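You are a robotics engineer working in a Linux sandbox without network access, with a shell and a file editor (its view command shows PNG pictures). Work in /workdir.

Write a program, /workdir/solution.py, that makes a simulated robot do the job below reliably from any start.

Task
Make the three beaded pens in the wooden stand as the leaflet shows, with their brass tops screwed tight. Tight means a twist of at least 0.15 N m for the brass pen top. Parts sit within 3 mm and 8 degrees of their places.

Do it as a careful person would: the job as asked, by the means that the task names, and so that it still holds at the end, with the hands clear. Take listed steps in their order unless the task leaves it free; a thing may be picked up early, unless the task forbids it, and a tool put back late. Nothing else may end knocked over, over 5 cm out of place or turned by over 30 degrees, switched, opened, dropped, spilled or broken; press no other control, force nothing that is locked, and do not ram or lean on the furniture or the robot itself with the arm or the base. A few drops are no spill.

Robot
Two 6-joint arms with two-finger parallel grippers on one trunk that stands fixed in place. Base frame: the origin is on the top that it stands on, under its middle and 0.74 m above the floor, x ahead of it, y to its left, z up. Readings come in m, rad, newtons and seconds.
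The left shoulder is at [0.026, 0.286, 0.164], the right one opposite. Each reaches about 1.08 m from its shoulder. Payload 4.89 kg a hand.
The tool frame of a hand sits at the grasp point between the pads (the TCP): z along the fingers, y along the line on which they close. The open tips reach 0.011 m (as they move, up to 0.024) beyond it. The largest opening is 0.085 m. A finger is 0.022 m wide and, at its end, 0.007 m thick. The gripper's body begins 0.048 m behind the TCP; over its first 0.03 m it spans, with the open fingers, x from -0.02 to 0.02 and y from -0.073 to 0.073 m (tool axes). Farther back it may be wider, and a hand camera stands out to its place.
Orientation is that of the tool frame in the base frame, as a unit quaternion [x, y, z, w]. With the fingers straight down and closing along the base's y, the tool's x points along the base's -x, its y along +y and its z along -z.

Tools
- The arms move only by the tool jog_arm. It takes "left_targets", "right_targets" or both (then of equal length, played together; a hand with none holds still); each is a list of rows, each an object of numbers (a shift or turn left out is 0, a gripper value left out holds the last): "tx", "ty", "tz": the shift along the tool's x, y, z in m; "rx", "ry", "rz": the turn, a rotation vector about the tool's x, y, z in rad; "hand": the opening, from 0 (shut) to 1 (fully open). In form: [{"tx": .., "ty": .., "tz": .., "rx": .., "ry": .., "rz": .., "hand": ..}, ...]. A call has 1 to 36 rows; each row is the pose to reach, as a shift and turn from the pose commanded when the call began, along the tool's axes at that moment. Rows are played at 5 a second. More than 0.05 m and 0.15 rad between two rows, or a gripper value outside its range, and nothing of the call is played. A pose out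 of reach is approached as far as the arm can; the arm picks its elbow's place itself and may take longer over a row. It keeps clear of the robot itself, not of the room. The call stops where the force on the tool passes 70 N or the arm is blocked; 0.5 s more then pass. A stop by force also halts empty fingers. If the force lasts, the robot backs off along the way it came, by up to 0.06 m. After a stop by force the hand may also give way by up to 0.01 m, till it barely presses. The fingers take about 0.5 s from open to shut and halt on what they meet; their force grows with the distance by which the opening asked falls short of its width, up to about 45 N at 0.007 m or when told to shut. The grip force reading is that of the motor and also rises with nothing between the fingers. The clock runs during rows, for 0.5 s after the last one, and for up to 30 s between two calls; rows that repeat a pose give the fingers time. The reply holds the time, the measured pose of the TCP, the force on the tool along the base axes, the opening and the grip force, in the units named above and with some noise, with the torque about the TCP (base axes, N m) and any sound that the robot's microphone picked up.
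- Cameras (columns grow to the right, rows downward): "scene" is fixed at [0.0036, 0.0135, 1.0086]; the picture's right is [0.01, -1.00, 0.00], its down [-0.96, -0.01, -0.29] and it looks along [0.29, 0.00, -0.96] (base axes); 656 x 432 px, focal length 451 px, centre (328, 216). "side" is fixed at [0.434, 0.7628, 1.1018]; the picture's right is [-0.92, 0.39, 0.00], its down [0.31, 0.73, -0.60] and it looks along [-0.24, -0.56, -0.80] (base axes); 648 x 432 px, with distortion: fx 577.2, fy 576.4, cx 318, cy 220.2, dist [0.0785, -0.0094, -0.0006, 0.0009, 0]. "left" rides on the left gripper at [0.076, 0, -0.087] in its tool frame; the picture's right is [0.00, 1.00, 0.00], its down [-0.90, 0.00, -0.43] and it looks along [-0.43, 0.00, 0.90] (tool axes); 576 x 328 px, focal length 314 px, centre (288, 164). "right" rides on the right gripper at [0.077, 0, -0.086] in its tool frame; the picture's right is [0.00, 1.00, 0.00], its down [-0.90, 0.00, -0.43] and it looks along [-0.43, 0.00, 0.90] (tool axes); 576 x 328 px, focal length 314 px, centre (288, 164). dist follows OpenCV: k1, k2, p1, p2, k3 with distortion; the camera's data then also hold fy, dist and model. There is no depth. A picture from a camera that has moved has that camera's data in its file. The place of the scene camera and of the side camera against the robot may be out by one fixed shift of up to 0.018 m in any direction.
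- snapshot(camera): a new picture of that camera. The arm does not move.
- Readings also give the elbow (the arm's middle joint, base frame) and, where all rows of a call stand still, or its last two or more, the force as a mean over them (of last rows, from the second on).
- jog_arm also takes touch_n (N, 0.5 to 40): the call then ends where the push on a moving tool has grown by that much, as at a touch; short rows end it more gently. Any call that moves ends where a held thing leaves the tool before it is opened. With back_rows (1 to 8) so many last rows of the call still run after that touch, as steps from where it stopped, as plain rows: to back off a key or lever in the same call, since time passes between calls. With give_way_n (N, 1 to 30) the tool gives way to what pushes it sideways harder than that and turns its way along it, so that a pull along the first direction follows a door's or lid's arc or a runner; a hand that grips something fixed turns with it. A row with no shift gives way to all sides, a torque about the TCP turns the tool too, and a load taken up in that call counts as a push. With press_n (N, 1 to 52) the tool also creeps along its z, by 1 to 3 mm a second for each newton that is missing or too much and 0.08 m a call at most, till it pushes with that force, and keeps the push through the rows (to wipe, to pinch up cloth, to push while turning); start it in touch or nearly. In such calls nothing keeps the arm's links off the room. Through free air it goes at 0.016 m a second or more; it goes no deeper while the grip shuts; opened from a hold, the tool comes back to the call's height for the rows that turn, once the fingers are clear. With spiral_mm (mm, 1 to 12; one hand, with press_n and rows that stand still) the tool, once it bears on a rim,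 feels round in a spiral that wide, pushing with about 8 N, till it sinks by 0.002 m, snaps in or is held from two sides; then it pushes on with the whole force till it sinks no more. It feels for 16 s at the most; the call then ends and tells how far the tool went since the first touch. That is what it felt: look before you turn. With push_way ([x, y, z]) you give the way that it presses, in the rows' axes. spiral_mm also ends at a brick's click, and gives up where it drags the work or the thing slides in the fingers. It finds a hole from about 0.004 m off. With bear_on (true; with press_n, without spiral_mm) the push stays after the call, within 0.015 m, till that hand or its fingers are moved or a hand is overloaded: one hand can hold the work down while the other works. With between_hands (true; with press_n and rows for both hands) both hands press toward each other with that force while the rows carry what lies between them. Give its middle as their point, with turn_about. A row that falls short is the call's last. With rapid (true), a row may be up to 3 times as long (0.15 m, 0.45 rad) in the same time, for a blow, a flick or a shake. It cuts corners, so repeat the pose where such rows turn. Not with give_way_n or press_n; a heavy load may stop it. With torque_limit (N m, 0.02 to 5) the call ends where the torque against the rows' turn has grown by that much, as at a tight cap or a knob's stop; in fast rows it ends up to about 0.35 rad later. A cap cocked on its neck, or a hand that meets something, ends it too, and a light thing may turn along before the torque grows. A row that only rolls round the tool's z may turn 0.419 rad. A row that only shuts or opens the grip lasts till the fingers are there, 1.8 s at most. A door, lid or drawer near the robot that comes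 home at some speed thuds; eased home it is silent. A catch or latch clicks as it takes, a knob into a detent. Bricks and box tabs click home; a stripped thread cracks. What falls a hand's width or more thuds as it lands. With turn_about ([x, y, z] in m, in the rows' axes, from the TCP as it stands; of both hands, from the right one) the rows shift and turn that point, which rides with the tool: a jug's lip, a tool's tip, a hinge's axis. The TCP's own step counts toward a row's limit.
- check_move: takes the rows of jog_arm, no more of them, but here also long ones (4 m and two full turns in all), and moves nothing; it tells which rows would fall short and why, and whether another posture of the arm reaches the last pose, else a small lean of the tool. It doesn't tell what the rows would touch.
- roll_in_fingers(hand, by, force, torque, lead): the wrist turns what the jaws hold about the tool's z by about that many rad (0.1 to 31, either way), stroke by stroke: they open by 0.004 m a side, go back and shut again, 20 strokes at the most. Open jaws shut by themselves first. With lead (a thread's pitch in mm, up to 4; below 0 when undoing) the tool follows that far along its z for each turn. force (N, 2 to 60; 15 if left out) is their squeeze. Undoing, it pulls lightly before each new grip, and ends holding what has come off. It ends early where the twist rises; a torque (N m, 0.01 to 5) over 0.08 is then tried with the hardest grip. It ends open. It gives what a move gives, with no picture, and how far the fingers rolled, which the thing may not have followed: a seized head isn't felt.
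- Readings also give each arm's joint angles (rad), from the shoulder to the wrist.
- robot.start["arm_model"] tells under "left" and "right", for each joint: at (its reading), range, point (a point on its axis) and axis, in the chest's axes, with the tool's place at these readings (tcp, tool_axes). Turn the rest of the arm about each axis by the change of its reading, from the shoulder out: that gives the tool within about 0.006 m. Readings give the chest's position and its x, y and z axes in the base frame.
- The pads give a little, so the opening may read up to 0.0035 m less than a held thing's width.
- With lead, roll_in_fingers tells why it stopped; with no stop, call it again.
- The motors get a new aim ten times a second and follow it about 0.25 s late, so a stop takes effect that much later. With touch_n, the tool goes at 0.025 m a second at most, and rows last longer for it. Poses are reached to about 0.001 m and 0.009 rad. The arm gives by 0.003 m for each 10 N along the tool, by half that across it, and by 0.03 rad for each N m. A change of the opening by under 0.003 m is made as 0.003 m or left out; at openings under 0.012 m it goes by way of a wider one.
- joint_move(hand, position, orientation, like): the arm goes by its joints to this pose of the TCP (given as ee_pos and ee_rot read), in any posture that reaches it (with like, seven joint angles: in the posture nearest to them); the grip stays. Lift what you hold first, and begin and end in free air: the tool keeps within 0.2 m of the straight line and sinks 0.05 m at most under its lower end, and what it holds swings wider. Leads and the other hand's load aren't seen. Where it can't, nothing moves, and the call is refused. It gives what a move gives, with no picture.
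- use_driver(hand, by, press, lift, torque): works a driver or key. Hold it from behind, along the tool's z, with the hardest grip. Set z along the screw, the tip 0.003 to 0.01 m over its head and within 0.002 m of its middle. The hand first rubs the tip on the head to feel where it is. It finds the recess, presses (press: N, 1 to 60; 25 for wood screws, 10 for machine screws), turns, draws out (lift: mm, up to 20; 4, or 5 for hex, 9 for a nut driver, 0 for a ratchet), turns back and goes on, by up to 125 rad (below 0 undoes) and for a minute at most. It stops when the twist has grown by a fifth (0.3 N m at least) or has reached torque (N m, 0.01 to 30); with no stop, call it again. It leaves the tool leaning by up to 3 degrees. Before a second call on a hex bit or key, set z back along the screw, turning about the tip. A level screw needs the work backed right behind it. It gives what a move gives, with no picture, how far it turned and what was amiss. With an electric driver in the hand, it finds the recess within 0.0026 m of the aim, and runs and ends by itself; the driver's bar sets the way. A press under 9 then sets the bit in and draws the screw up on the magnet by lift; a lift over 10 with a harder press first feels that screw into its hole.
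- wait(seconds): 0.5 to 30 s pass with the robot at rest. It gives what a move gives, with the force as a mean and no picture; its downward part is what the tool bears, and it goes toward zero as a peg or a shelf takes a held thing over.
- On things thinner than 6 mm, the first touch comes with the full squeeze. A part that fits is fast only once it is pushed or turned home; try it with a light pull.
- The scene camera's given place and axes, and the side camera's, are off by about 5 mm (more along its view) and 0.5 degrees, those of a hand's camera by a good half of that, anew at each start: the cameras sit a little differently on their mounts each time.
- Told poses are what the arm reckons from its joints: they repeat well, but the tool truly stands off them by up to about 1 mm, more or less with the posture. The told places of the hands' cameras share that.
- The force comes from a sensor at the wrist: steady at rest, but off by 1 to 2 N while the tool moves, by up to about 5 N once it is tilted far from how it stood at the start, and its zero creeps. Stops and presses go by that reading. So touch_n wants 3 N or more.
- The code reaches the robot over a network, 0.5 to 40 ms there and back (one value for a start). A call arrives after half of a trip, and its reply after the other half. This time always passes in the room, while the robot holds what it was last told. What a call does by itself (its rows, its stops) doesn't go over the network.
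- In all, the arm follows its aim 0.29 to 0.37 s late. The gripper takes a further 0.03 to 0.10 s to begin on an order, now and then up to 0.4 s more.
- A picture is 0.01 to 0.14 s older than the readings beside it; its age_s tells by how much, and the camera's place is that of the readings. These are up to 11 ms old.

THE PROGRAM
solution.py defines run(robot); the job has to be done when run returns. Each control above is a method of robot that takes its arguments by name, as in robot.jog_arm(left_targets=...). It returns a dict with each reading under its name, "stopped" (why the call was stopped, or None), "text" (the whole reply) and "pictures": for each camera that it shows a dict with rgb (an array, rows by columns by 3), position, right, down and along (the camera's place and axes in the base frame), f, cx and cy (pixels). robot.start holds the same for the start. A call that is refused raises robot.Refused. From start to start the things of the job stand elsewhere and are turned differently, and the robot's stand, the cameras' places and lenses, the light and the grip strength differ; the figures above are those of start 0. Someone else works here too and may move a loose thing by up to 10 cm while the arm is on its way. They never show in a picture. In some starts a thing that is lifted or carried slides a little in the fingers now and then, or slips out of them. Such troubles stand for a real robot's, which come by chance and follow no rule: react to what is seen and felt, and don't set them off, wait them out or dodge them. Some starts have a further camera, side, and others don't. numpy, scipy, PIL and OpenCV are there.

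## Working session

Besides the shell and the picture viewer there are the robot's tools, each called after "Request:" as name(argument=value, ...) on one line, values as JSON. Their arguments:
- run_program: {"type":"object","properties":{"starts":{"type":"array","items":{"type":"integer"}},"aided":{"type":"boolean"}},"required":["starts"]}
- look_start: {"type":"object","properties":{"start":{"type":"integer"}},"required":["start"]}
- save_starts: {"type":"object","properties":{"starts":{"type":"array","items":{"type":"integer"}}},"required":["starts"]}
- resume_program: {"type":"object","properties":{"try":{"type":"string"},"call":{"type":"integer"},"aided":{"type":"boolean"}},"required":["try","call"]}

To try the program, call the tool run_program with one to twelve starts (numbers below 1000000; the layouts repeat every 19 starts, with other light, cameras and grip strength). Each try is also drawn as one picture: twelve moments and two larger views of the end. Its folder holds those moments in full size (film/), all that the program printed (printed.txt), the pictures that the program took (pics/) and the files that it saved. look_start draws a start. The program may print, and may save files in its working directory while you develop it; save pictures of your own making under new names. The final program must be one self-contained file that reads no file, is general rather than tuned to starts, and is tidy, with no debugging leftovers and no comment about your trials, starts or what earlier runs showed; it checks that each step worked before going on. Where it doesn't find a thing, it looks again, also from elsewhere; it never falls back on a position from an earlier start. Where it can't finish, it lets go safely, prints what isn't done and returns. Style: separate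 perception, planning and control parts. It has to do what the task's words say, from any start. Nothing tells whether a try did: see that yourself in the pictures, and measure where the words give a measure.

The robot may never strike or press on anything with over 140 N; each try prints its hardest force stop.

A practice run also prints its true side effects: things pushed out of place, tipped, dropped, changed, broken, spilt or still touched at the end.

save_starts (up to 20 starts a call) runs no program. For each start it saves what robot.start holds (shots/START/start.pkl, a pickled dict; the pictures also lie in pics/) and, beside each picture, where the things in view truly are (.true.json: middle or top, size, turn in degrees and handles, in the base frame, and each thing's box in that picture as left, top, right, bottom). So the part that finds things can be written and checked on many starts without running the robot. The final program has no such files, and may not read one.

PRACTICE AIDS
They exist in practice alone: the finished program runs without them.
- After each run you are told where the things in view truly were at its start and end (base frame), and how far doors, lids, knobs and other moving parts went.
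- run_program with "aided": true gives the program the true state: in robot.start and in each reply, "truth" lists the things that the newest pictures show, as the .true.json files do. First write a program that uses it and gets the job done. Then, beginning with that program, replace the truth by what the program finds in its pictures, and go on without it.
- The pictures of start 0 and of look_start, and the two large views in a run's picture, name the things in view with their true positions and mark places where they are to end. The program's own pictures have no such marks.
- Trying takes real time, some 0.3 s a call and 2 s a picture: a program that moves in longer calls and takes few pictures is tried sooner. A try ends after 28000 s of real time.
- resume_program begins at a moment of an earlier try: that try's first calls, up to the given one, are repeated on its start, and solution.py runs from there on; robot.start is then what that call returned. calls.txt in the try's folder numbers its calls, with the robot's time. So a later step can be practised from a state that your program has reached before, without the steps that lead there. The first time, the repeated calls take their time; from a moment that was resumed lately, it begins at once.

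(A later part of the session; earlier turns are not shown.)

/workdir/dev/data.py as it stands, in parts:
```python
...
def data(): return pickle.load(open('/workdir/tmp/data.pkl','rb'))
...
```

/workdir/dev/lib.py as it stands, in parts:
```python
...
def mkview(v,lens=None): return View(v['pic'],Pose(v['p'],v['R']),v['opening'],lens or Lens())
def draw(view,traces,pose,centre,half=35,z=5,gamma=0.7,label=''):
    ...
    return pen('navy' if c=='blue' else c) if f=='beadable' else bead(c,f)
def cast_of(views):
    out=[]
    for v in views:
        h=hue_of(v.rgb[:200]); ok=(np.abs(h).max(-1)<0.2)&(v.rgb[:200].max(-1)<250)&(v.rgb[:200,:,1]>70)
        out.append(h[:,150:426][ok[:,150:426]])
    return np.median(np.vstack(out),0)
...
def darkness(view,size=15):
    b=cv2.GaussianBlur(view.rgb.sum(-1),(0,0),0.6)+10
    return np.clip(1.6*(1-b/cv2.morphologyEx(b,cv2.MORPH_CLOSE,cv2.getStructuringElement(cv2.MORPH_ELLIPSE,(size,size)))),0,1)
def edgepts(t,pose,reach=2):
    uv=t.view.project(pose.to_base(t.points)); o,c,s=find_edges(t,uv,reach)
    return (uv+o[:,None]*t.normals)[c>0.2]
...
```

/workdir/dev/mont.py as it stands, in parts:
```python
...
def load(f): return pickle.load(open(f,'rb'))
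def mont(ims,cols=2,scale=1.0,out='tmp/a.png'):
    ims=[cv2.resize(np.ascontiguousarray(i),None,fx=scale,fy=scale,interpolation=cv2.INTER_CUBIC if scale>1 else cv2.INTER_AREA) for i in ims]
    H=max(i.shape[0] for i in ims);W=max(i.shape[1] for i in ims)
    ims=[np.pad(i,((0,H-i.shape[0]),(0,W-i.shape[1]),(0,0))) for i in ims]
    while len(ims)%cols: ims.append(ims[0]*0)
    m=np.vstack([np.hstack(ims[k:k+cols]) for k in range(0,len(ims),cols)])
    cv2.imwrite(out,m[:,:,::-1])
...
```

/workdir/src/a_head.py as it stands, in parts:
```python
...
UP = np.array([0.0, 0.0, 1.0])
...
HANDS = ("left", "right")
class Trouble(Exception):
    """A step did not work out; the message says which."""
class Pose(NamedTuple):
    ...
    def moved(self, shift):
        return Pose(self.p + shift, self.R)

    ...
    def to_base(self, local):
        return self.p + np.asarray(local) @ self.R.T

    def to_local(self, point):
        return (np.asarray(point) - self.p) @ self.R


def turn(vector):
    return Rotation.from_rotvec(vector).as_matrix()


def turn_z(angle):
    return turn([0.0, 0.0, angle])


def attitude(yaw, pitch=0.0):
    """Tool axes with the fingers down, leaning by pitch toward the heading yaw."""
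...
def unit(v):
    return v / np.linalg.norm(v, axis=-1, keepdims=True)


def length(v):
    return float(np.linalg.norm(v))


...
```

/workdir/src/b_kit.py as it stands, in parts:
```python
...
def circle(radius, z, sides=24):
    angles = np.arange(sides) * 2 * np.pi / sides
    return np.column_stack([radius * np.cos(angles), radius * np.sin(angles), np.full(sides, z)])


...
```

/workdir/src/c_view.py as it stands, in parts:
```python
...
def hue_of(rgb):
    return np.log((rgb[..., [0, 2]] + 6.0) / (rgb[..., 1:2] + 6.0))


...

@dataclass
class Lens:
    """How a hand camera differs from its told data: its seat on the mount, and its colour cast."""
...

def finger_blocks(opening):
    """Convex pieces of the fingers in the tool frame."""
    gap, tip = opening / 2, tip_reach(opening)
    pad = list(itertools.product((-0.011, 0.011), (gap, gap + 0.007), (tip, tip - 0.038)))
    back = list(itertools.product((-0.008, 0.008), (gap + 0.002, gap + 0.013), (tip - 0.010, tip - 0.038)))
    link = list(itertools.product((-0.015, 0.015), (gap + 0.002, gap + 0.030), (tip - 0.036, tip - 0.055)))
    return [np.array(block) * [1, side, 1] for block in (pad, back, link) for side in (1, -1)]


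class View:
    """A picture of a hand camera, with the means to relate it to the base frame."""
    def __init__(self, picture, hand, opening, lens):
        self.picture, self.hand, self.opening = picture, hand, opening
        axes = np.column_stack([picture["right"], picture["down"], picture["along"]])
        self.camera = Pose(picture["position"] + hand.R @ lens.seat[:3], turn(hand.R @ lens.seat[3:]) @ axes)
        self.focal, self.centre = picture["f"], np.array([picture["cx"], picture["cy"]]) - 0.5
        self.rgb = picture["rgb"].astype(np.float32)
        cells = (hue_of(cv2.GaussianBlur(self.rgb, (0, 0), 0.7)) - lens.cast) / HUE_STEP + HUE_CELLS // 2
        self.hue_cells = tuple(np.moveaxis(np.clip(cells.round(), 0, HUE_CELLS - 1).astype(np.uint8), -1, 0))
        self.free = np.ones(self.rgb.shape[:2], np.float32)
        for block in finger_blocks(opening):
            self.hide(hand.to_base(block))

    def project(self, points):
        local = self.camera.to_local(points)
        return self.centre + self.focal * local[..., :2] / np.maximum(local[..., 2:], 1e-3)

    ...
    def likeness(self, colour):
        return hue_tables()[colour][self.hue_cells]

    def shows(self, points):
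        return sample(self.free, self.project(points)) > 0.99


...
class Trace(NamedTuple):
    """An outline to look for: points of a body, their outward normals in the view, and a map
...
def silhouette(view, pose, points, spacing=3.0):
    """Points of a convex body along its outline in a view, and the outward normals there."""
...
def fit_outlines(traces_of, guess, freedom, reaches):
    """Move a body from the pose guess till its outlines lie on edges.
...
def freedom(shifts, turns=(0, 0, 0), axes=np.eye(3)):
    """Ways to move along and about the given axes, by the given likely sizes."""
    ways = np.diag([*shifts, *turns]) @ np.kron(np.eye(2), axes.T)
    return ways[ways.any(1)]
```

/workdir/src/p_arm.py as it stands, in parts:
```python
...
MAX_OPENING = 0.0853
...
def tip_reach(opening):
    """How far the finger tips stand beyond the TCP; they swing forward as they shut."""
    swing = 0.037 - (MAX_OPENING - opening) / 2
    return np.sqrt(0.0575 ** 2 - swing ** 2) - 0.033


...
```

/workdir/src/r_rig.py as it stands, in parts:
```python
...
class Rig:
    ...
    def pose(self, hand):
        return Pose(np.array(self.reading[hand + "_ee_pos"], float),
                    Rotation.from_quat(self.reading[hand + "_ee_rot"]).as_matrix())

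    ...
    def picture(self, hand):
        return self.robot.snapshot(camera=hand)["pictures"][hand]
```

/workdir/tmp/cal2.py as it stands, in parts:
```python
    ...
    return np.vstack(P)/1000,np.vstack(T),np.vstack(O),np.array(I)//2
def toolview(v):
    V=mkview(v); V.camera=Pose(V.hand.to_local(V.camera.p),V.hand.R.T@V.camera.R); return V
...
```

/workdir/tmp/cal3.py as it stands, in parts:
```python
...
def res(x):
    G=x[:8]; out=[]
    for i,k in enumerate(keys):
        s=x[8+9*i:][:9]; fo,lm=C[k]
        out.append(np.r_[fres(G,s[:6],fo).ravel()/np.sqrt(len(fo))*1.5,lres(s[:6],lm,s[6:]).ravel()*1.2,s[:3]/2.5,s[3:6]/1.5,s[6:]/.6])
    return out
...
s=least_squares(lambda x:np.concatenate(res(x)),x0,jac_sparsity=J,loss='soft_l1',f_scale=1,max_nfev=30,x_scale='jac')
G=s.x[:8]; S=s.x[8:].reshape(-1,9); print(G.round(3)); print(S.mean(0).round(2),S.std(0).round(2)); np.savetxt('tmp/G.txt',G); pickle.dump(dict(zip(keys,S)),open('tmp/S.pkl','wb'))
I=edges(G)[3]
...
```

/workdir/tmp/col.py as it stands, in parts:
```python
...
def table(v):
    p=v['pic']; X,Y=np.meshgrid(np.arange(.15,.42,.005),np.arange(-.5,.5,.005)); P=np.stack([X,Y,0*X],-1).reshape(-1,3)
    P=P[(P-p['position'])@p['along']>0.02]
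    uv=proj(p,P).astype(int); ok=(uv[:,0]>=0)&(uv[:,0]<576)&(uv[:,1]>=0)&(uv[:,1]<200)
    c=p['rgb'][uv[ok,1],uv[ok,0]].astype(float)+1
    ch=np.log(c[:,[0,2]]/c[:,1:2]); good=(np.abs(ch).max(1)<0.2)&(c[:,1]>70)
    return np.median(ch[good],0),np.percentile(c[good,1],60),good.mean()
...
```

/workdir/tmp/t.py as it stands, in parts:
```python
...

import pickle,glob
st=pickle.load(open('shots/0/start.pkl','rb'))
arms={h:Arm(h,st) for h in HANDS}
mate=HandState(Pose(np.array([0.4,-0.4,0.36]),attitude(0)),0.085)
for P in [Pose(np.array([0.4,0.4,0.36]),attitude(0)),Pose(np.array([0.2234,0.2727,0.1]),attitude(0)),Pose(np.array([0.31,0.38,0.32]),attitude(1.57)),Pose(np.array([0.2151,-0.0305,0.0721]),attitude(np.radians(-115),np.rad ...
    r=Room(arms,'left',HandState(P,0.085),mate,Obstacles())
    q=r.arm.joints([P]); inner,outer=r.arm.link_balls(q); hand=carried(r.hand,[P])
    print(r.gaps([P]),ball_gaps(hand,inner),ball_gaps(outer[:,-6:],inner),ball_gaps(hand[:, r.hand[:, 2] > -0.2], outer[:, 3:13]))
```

```bash
cd /workdir && python3 - <<'E'
import sys,pickle; sys.path.insert(0,'dev')
from lib import *
np.set_printoptions(suppress=True,precision=2,linewidth=150)
D=data()
# regress: camera - hand = R m + b
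for k in list(D)[:8]:
  for h in HANDS:
    vs=[v for v in D[k]['views'] if v['hand']==h]
    s=D[k]['start']
    if len(vs)<5: continue
    A=np.vstack([np.c_[v['R'],np.eye(3)[:,:2]] for v in vs]); b=np.concatenate([v['pic']['position']-v['p'] for v in vs])*1000
    x=np.linalg.lstsq(A,b,rcond=None)[0]; print(k,h,x,np.abs(A@x-b).max().round(2),(A@x-b).std().round(2))
E
sed -e 's/^def toolview(v):/AX=np.array([[0,-.9026,-.4305],[1,0,0],[0,-.4305,.9026]]); AX\/=np.linalg.norm(AX,axis=0)\n_mk=mkview\ndef mkview(v,L=None):\n    p=dict(v["pic"]); A=v["R"]@AX; p.update(position=v["p"]+v["R"]@[.0762,0,-.0867],right=A[:,0],down=A[:,1],along=A[:,2]); return _mk({**v,"pic":p},L)\ndef toolview(v):/' -i tmp/cal2.py
sed -i 's/G=x\[:8\]; out=\[\]/G=x[:8]*[0,1,1,0,1,1,1,1]+[0,0,0,-11,0,0,0,0]; out=[]/; s/G=s.x\[:8\];/G=s.x[:8]*[0,1,1,0,1,1,1,1]+[0,0,0,-11,0,0,0,0];/' tmp/cal3.py
echo "0 -0.3 0.012 -11 -3.3 -38 1.3 6.3" > tmp/G.txt; python3 tmp/cal2.py >/dev/null; python3 tmp/cal3.py; python3 tmp/cal2.py >/dev/null; python3 tmp/cal3.py
```

```text
16 left [ 76.48  -0.11 -86.36   0.65  -0.49] 0.29 0.13
0 left [ 76.34  -0.07 -86.5   -0.02  -0.8 ] 0.43 0.16
1 left [ 76.36   0.13 -86.38   0.66   0.19] 0.26 0.14
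1 right [ 76.34   0.13 -87.13   1.3    0.1 ] 0.27 0.15
2 left [ 76.38  -0.02 -86.45   0.6   -0.19] 0.45 0.17
3 left [ 76.33  -0.01 -86.43   0.18  -0.75] 0.26 0.14
3 right [ 76.37   0.19 -87.26   0.23  -1.32] 0.28 0.12
4 left [ 76.32   0.02 -86.42  -0.42  -0.6 ] 0.42 0.19
5 left [ 76.19   0.04 -86.4    0.47  -0.42] 0.36 0.15
6 left [ 76.35   0.02 -86.4   -0.77  -0.03] 0.46 0.2
[ 0.0000e+00  1.0400e-01  2.0000e-03 -1.1000e+01 -3.5450e+00 -3.7452e+01
  1.4240e+00  6.5550e+00]
[-0.08  0.31 -0.6  -0.02 -0.05  0.16  0.02 -0.06 -0.02] [1.93 1.69 2.92 0.92 0.72 0.89 0.2  0.18 0.12]
left [(np.float64(0.01), np.float64(0.29)), (np.float64(0.08), np.float64(0.21)), (np.float64(-0.01), np.float64(0.76)), (np.float64(-0.05), np.float64(0.14)), (np.float64(-0.01), np.float64(0.17)), (np.float64(-0.03), np.float64(0.09))]
right [(np.float64(-0.04), np.float64(0.29)), (np.float64(-0.04), np.float64(0.21)), (np.float64(-0.28), np.float64(1.09)), (np.float64(0.05), np.float64(0.13)), (np.float64(-0.01), np.float64(0.13)), (np.float64(0.02), np.float64(0.1))]
close [0.18203647 0.18935266] [ 0.00489527 -0.09920292] far [0.28490083 0.37913423]
[ 0.0000e+00  1.1600e-01  2.0000e-03 -1.1000e+01 -3.5950e+00 -3.7435e+01
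  1.4360e+00  6.5620e+00]
[-0.06  0.32 -0.6  -0.02 -0.05  0.18  0.01 -0.05 -0.02] [1.93 1.69 2.92 0.92 0.72 0.88 0.2  0.17 0.12]
left [(np.float64(0.01), np.float64(0.33)), (np.float64(0.08), np.float64(0.25)), (np.float64(0.02), np.float64(0.49)), (np.float64(-0.04), np.float64(0.13)), (np.float64(0.01), np.float64(0.12)), (np.float64(-0.02), np.float64(0.09))]
right [(np.float64(-0.04), np.float64(0.3)), (np.float64(-0.05), np.float64(0.25)), (np.float64(-0.11), np.float64(0.65)), (np.float64(0.04), np.float64(0.16)), (np.float64(-0.02), np.float64(0.13)), (np.float64(0.01), np.float64(0.1))]
close [0.18091013 0.18827323] [ 0.00593857 -0.09298101] far [0.28509998 0.37751369]
```

```bash
cd /workdir
python3 - <<'E'
s=open('src/a_head.py').read()
s=s.replace('''        return (np.asarray(point) - self.p) @ self.R
''','''        return (np.asarray(point) - self.p) @ self.R

    def carry(self, local):
        """The pose in the base frame of what has the pose local in this frame."""
        return Pose(self.to_base(local.p), self.R @ local.R)

    def inverse(self):
        return Pose(-self.p @ self.R, self.R.T)


ORIGIN = Pose(np.zeros(3), np.eye(3))
''')
open('src/a_head.py','w').write(s)
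s=open('src/c_view.py').read()
a=s.index('@dataclass\nclass Lens'); b=s.index('def finger_blocks')
s=s[:a]+'''class Lens(NamedTuple):
    """A hand camera's pose in the tool frame, and the hue that it gives the table."""
    mount: Pose
    cast: np.ndarray = np.zeros(2)


'''+s[b:]
s=s.replace('''        axes = np.column_stack([picture["right"], picture["down"], picture["along"]])
        self.camera = Pose(picture["position"] + hand.R @ lens.seat[:3], turn(hand.R @ lens.seat[3:]) @ axes)
''','''        self.camera = hand.carry(lens.mount)
''')
s=s.replace('''    def shows(self''','''    def darkness(self, size):
        """High in dark spots and lines up to size pixels wide."""
        grey = cv2.GaussianBlur(self.rgb.sum(-1), (0, 0), 0.6) + 10
        around = cv2.morphologyEx(grey, cv2.MORPH_CLOSE, cv2.getStructuringElement(cv2.MORPH_ELLIPSE, (size, size)))
        return np.clip(1.6 * (1 - grey / around), 0, 1)

    def shows(self''')
open('src/c_view.py','w').write(s)
E
cat > src/d_lens.py <<'E'
# =============================================================================
# Perception: calibrating a hand camera
# =============================================================================

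# Straight edges of an open finger in mm from the middle of its pad's end: from, to, toward the lighter side.
FINGER_EDGES = (
    ((7, 0, 0), (-6, 0, 0), (0, -1, 0)),
    ((-11, 0, -6), (-11, 0, -24), (0, -1, 0)),
    ((11, 1.43, -6), (11, 1.43, -36), (0, 1, 0)),
    ((11, 6.56, -22), (11, 6.56, -36), (0, -1, 0)),
    ((11, 2.5, -37.45), (11, 5.5, -37.45), (0, 0, 1)))


def told_lens(picture, hand):
    axes = np.column_stack([picture["right"], picture["down"], picture["along"]])
    axes = Rotation.from_matrix(axes).as_matrix()
    return Lens(hand.inverse().carry(Pose(np.array(picture["position"]), axes)))


def finger_trace(view, shade, pose):
    points, normals = [], []
    for side, (a, b, out) in itertools.product((1, -1), FINGER_EDGES):
        edge = (np.linspace(a, b, 6) / 1000 + [0, view.opening / 2, tip_reach(view.opening)]) * [1, side, 1]
        uv, beside = (view.project(pose.to_base(edge + np.multiply(out, [k, k * side, k]))) for k in (0, 1e-4))
        normal = unit(uv[-1] - uv[0])[::-1] * [1, -1]
        points.append(edge)
        normals += [normal * np.sign((beside - uv)[0] @ normal)] * len(edge)
    return Trace(view, np.vstack(points), np.array(normals), shade, masked=False)


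def calibrate(pictures, told):
    """The true lens, from the open fingers and the table in some pictures taken from high up."""
    views = [View(picture, ORIGIN, MAX_OPENING, told) for picture in pictures]
    greys = [cv2.GaussianBlur(view.rgb.mean(-1), (0, 0), 0.7) + 1 for view in views]
    shades = [np.clip(2 - 2 * grey / cv2.dilate(grey, np.ones((7, 7))), 0, 1) for grey in greys]

    def traces(pose):
        return [finger_trace(view, shade, pose) for view, shade in zip(views, shades)]

    starts = itertools.product((-0.004, 0.0, 0.004), repeat=3)
    best = max((fit_outlines(traces, ORIGIN.moved(start), freedom([0.003] * 3), (8, 4, 2)) for start in starts),
               key=lambda fit: fit.support)
    best = fit_outlines(traces, best.pose, freedom([0.003] * 3, [0.008] * 3), (2, 2, 2))
    if best.support < 0.5:
        raise Trouble("a hand camera does not show its fingers")
    pixels = np.vstack([view.rgb[:190:2, 150:426:2].reshape(-1, 3) for view in views])
    hues = hue_of(pixels[(pixels.max(1) < 250) & (pixels[:, 1] > 70)])
    cast = np.array([-0.03, -0.05])
    for width in (0.2, 0.1, 0.05):
        cast = np.median(hues[np.abs(hues - cast).max(1) < width], axis=0)
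    return Lens(best.pose.inverse().carry(told.mount), cast)


E
python3 - <<'E'
s=open('/workdir/dev/lib.py').read()
a=s.index('def cast_of'); b=s.index('def edgepts')
s=s[:a]+'''import pickle
def lenses(d):
    if 'L' not in d:
        key=repr(d['start']['left_ee_pos'])
        try: C=pickle.load(open('/workdir/tmp/lenses.pkl','rb'))
        except OSError: C={}
        if key not in C:
            C[key]={}
            for h in HANDS:
                vs=[v for v in d['views'] if v['hand']==h and v['kind']=='survey']
                l=calibrate([v['pic'] for v in vs],told_lens(vs[0]['pic'],Pose(vs[0]['p'],vs[0]['R'])))
                C[key][h]=(tuple(l.mount),l.cast)
            pickle.dump(C,open('/workdir/tmp/lenses.pkl','wb'))
        d['L']={h:Lens(Pose(*m),c) for h,(m,c) in C[key].items()}
    return d['L']
def views_of(d,kind=None,hand=None):
    out=[]
    for v in d['views']:
        if kind in (None,v['kind']) and hand in (None,v['hand']):
            V=mkview(v,lenses(d)[v['hand']]); V.raw=v; out.append(V)
    return out
'''+s[b:]
open('/workdir/dev/lib.py','w').write(s)
E
cat > tmp/cal4.py <<'E'
import sys; sys.path.insert(0,'dev')
from lib import *
np.set_printoptions(suppress=True,precision=2,linewidth=150)
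D=data(); C=pickle.load(open('tmp/cal.pkl','rb')); S=pickle.load(open('tmp/S.pkl','rb'))
AX=np.array([[0,-.9026,-.4305],[1,0,0],[0,-.4305,.9026]])
E=[];F=[]
for k in D:
    L=lenses(D[k])
    for h in HANDS:
        m=L[h].mount; r=[]
        F.append(np.r_[(m.p-[.0762,0,-.0867])*1000-S[k,h][:3],Rotation.from_matrix(m.R@AX.T).as_rotvec()*300-S[k,h][3:6]])
        for n,c,H,cam,uv,sc in C[k,h][1]:
            l=Pose(*H).carry(m).to_local(c); E.append([*((np.array([287.5,163.5])+313.9*l[:2]/l[2]-uv)/sc*1000),sc,abs(uv[0]-288)<25 and abs(uv[1]-180)<25])
E=np.array(E); F=np.array(F); print(F.mean(0),F.std(0),np.abs(F).max(0))
for m in (E[:,3]*(E[:,2]>1500)>0,E[:,2]>1500,E[:,2]<1500): print(m.sum(),E[m,:2].mean(0),E[m,:2].std(0),np.abs(E[m,:2]).max(0))
E
time python3 tmp/cal4.py
```

```text
[ 0.03 -0.04  0.01 -0.07 -0.14 -0.07] [0.1  0.19 0.08 0.27 0.39 0.37] [0.25 0.43 0.16 0.71 0.96 0.83]
111 [ 0.01 -0.14] [0.26 0.28] [0.79 1.03]
328 [-0.01 -0.15] [0.28 0.29] [0.82 1.03]
420 [-0.18 -0.11] [0.56 0.7 ] [1.67 2.14]
real	0m11.690s
user	0m11.135s
sys	0m0.603s
```

```bash
cd /workdir && cat >> dev/lib.py <<'E'
def ortho(V,pose,xr,yr,res=0.00025,grid=0.01,gamma=.8):
    xs=np.arange(*xr,res); ys=np.arange(*yr,res)[::-1]
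    P=pose.to_base(np.stack([*np.meshgrid(xs,ys),np.zeros((len(ys),len(xs)))],-1))
    im=(255*(cv2.remap(V.picture['rgb'],V.project(P).astype(np.float32),None,cv2.INTER_CUBIC)/255.)**gamma).astype(np.uint8)
    if grid:
        for x in np.arange(np.ceil(xr[0]/grid)*grid,xr[1],grid):
            i=int(round((x-xr[0])/res)); im[::4,min(i,im.shape[1]-1)]=(0,0,255); cv2.putText(im,'%d'%round(x*1000),(i+1,10),0,0.35,(0,0,255))
        for y in np.arange(np.ceil(yr[0]/grid)*grid,yr[1],grid):
            i=len(ys)-1-int(round((y-yr[0])/res)); im[max(i,0),::4]=(0,0,255); cv2.putText(im,'%d'%round(y*1000),(1,i-1),0,0.35,(0,0,255))
    return im
E
cat > tmp/o.py <<'E'
import sys; sys.path.insert(0,'dev')
from lib import *
D=data(); d=D[1]; V=views_of(d); T=d['T']
print({n:(t['centre'],t['yaw']) for n,t in T.items() if 'disc' in n or 'pen' in n})
c=(np.array(T['orange disc bead']['centre'])+T['yellow disc bead']['centre'])/2
S=views_of(d,'survey')
ims=[ortho(S[1],Pose(c*[1,1,0]+[0,0,.008],np.eye(3)),(-.11,.11),(-.11,.11))]
c=np.array(T['blue beadable pen']['centre'])
ims.append(ortho(S[4],Pose(c*[1,1,0]+[-.04,0,.008],np.eye(3)),(-.11,.11),(-.11,.11)))
t=T['wooden pen stand']
for i in (2,5): ims.append(ortho(S[i],Pose(np.array(t['centre'])+[0,0,.02],turn_z(np.radians(t['yaw']))),(-.11,.11),(-.05,.05)))
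mont(ims,2)
im=cv2.imread('tmp/a.png'); cv2.imwrite('tmp/a.png',im[:1290])
E
python3 tmp/o.py
```

```text
{'wooden pen stand': ([0.283, -0.008, 0.02], -4.0), 'white disc bead': ([0.405, 0.27, 0.018], -90.0), 'gold beadable pen': ([0.39, -0.25, 0.075], -90.0), 'orange disc bead': ([0.405, 0.33, 0.018], -90.0), 'pink beadable pen': ([0.39, -0.13, 0.075], -90.0), 'yellow disc bead': ([0.295, 0.33, 0.018], -90.0), 'blue beadable pen': ([0.39, -0.19, 0.075], -90.0), 'brass pen top': ([0.252, 0.157, 0.008], 107.0), 'brass pen top+': ([0.351, -0.19, 0.016], 110.0), 'brass pen top++': ([0.305, -0.25, 0.021], 90.0)}
```

View /workdir/tmp/a.png

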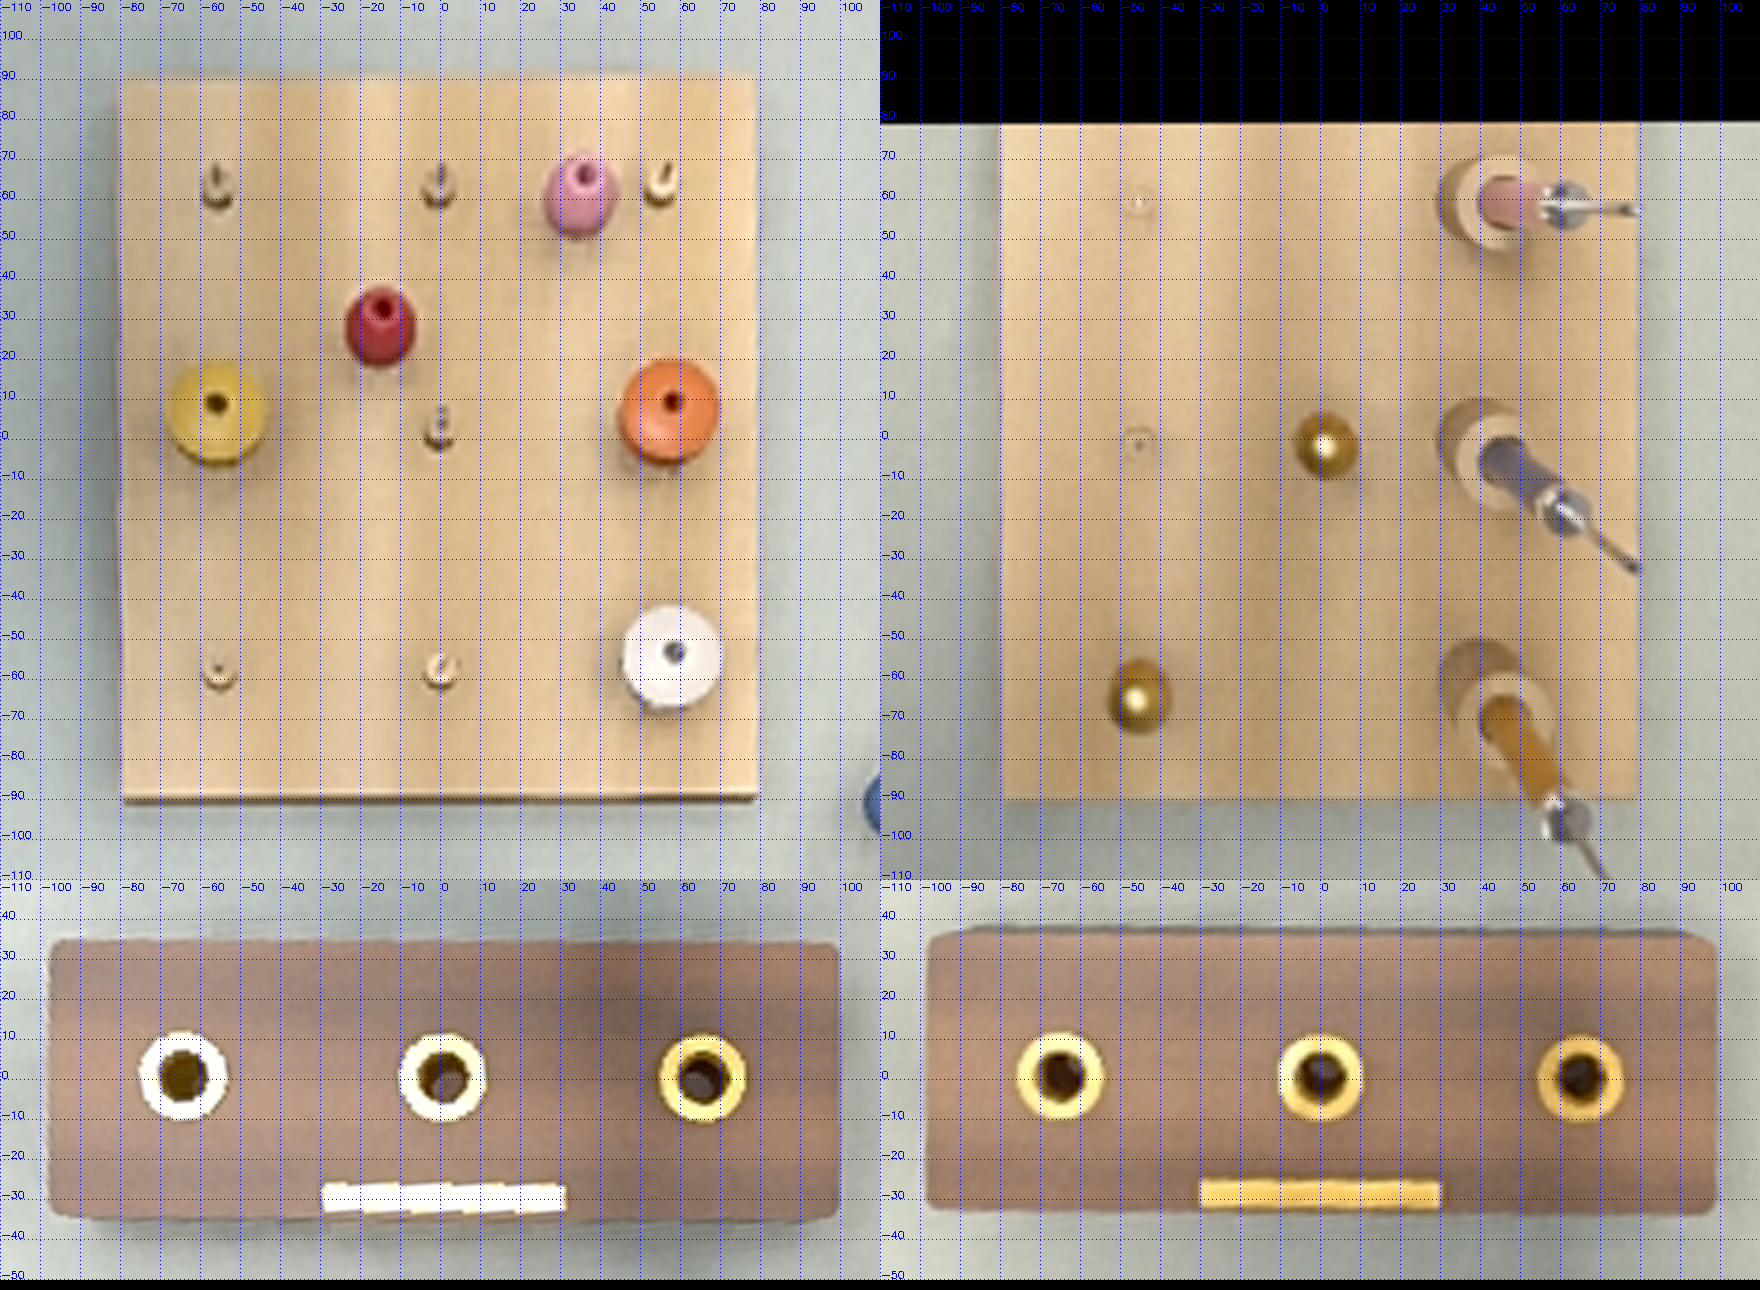

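```bash
cd /workdir && cat > tmp/o2.py <<'E'
import sys; sys.path.insert(0,'dev')
from lib import *
np.set_printoptions(suppress=True,precision=1,linewidth=150)
D=data(); sift=cv2.SIFT_create(); ims=[]; LP={}
for k in sorted(D):
    d=D[k]; t=d['T']['wooden pen stand']; S=views_of(d,'survey'); P=Pose(np.array(t['centre'])*[1,1,0],turn_z(np.radians(t['yaw']))); out=[]
    for x in (-.065,0,.065):
        vs=[V for V in views_of(d) if V.shows(P.to_base(circle(.014,.042)+[x,0,0])).all()]
        if not vs: continue
        tr=lambda p:[Trace(V,*silhouette(V,p,circle(.011,0)),1-V.likeness('walnut')) for V in vs]
        f=fit_outlines(tr,P.carry(Pose(np.array([x,0,.0415]),np.eye(3))),freedom([.004,.004,.002]),(6,3,2)); out.append(P.to_local(f.pose.p)*1000)
    A=views_of(d,'leaflet')[0]; ka,da=sift.detectAndCompute(A.picture['rgb'],None); pts=[]
    for B in S:
        kb,db=sift.detectAndCompute(B.picture['rgb'],None)
        for m,n in cv2.BFMatcher().knnMatch(db,da,2):
            if m.distance<.85*n.distance:
                r=[unit(V.camera.R@np.r_[(np.array(q.pt)-V.centre)/V.focal,1]) for V,q in ((A,ka[m.trainIdx]),(B,kb[m.queryIdx]))]
                s,e=np.linalg.lstsq(np.c_[r[0],-r[1]],B.camera.p-A.camera.p,rcond=None)[:2]
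                X=A.camera.p+s[0]*r[0]
                if len(e) and e[0]<.0015**2 and X[2]>.01 and X[0]>.3 and s.min()>.1: pts.append(X)
    pts=np.array(pts); best=[]
    rng=np.random.default_rng(0)
    for _ in range(500):
        a,b,c=pts[rng.choice(len(pts),3,replace=False)]; n=np.cross(b-a,c-a)
        if length(n)<1e-5: continue
        inl=pts[np.abs((pts-a)@unit(n))<.002]
        if len(inl)>len(best): best=inl
    c=best.mean(0); n=np.linalg.svd(best-c)[2][2]; n*=np.sign(n[2]); ex=unit(np.cross(UP,n)); ey=np.cross(n,ex); o=c-ey*c[2]/ey[2]
    py=d['T']['blue beadable pen']['centre']; o=o+ex*(py[1]+.27-o[1])/ex[1]
    print(k,*out,len(best),'lean %.1f yaw %.1f'%(np.degrees(np.arcsin(n[2])),np.degrees(np.arctan2(-n[1],-n[0]))),o*1000,py)
    LP[k]=(o,np.c_[ex,ey,n])
    if k in (0,1,4,8): ims.append(ortho(A,Pose(*LP[k]),(-.3,.3),(-.03,.34),.0007,.02))
pickle.dump(LP,open('tmp/LP.pkl','wb'))
mont(ims,2)
E
python3 tmp/o2.py
```

```text
0 [-65.1   0.4  42.7] [-0.7  0.7 42.4] [64.6  0.3 41.3] 81 lean 30.2 yaw -2.1 [402.6 -20.    0. ] [0.29, -0.29, 0.075]
1 [-64.4   0.8  40.7] [ 0.5  0.4 40.9] [65.2  0.1 41.1] 40 lean 30.2 yaw 0.6 [504.1  80.    0. ] [0.39, -0.19, 0.075]
2 [-64.8   0.2  40.4] [ 0.2  0.4 41. ] [65.   0.6 41.3] 152 lean 30.1 yaw -2.1 [396.7 -20.    0. ] [0.29, -0.29, 0.075]
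3 [-64.2   0.4  41. ] [ 0.3 -0.4 40.6] [65.3  0.2 41.1] 121 lean 29.0 yaw -2.1 [442.  30.   0.] [0.34, -0.24, 0.075]
4 [-64.4  -0.2  41. ] [ 0.5 -0.7 41.4] [65.  -0.6 41.4] 98 lean 30.0 yaw -1.3 [399.4  30.    0. ] [0.29, -0.24, 0.075]
5 [-64.5  -0.4  40.8] [ 0.4 -0.6 40.8] [64.7 -1.2 41.4] 125 lean 30.3 yaw -5.6 [388.2  30.    0. ] [0.29, -0.24, 0.075]
6 [-64.6   1.6  41.2] [ 0.1  1.  40.9] [65.1  0.5 40.8] 48 lean 28.3 yaw -1.7 [508.7 -20.    0. ] [0.39, -0.29, 0.075]
7 [-65.5   1.7  41.4] [-0.5  0.9 41.4] [64.5  0.6 41.3] 48 lean 28.5 yaw 1.3 [505.3  30.    0. ] [0.39, -0.24, 0.075]
8 [-65.3  -0.9  41.3] [-0.3 -0.1 41.7] [64.9  0.7 41.3] 68 lean 31.8 yaw 3.3 [453.6 -20.    0. ] [0.34, -0.29, 0.075]
9 [-65.9   0.7  40.1] [-0.3 -0.1 41.1] [64.7 -0.2 41.3] 49 lean 28.0 yaw -0.8 [494.  30.   0.] [0.39, -0.24, 0.075]
10 [-65.3   0.4  41.3] [-0.5 -0.2 41.2] [64.5  0.1 40.9] 45 lean 30.4 yaw -0.1 [492.8  30.    0. ] [0.39, -0.24, 0.075]
11 [-65.   -0.1  40.5] [-0.  -0.8 41.4] [65.2 -0.5 41.2] 67 lean 29.8 yaw 2.5 [506.1 -70.    0. ] [0.39, -0.34, 0.075]
12 [-64.9   0.4  40.4] [-0.   0.8 41. ] [65.   0.6 41.4] 110 lean 30.0 yaw 1.0 [403.6 -70.    0. ] [0.29, -0.34, 0.075]
13 [-64.8  -1.2  41.2] [ 0.2 -0.4 41.4] [65.2  0.2 41.3] 36 lean 29.7 yaw -2.7 [501.5  30.    0. ] [0.39, -0.24, 0.075]
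14 [-64.3  -0.6  40.5] [ 1.3 -0.3 41.2] [66.  -0.4 41.5] 76 lean 27.7 yaw 1.8 [465.5 130.    0. ] [0.34, -0.14, 0.075]
15 [-65.6   0.5  40.9] [-0.7 -0.4 41.2] [65.  -0.7 40.1] 66 lean 30.1 yaw 1.0 [458.2 -70.    0. ] [0.34, -0.34, 0.075]
16 [-65.2  -0.5  40.3] [-0.2 -0.2 40.3] [64.6  0.6 41.3] 124 lean 29.9 yaw -2.7 [354.9  30.    0. ] [0.24, -0.24, 0.075]
17 [-65.1   0.7  41.3] [-0.4  0.7 41.1] [64.5  0.2 40.9] 63 lean 28.6 yaw 0.2 [498.9  30.   -0. ] [0.39, -0.24, 0.075]
18 [-64.5   0.5  41.5] [ 0.2  0.3 41.4] [65.7  0.4 41.4] 105 lean 29.6 yaw 1.6 [437.7 -20.    0. ] [0.34, -0.29, 0.075]
```

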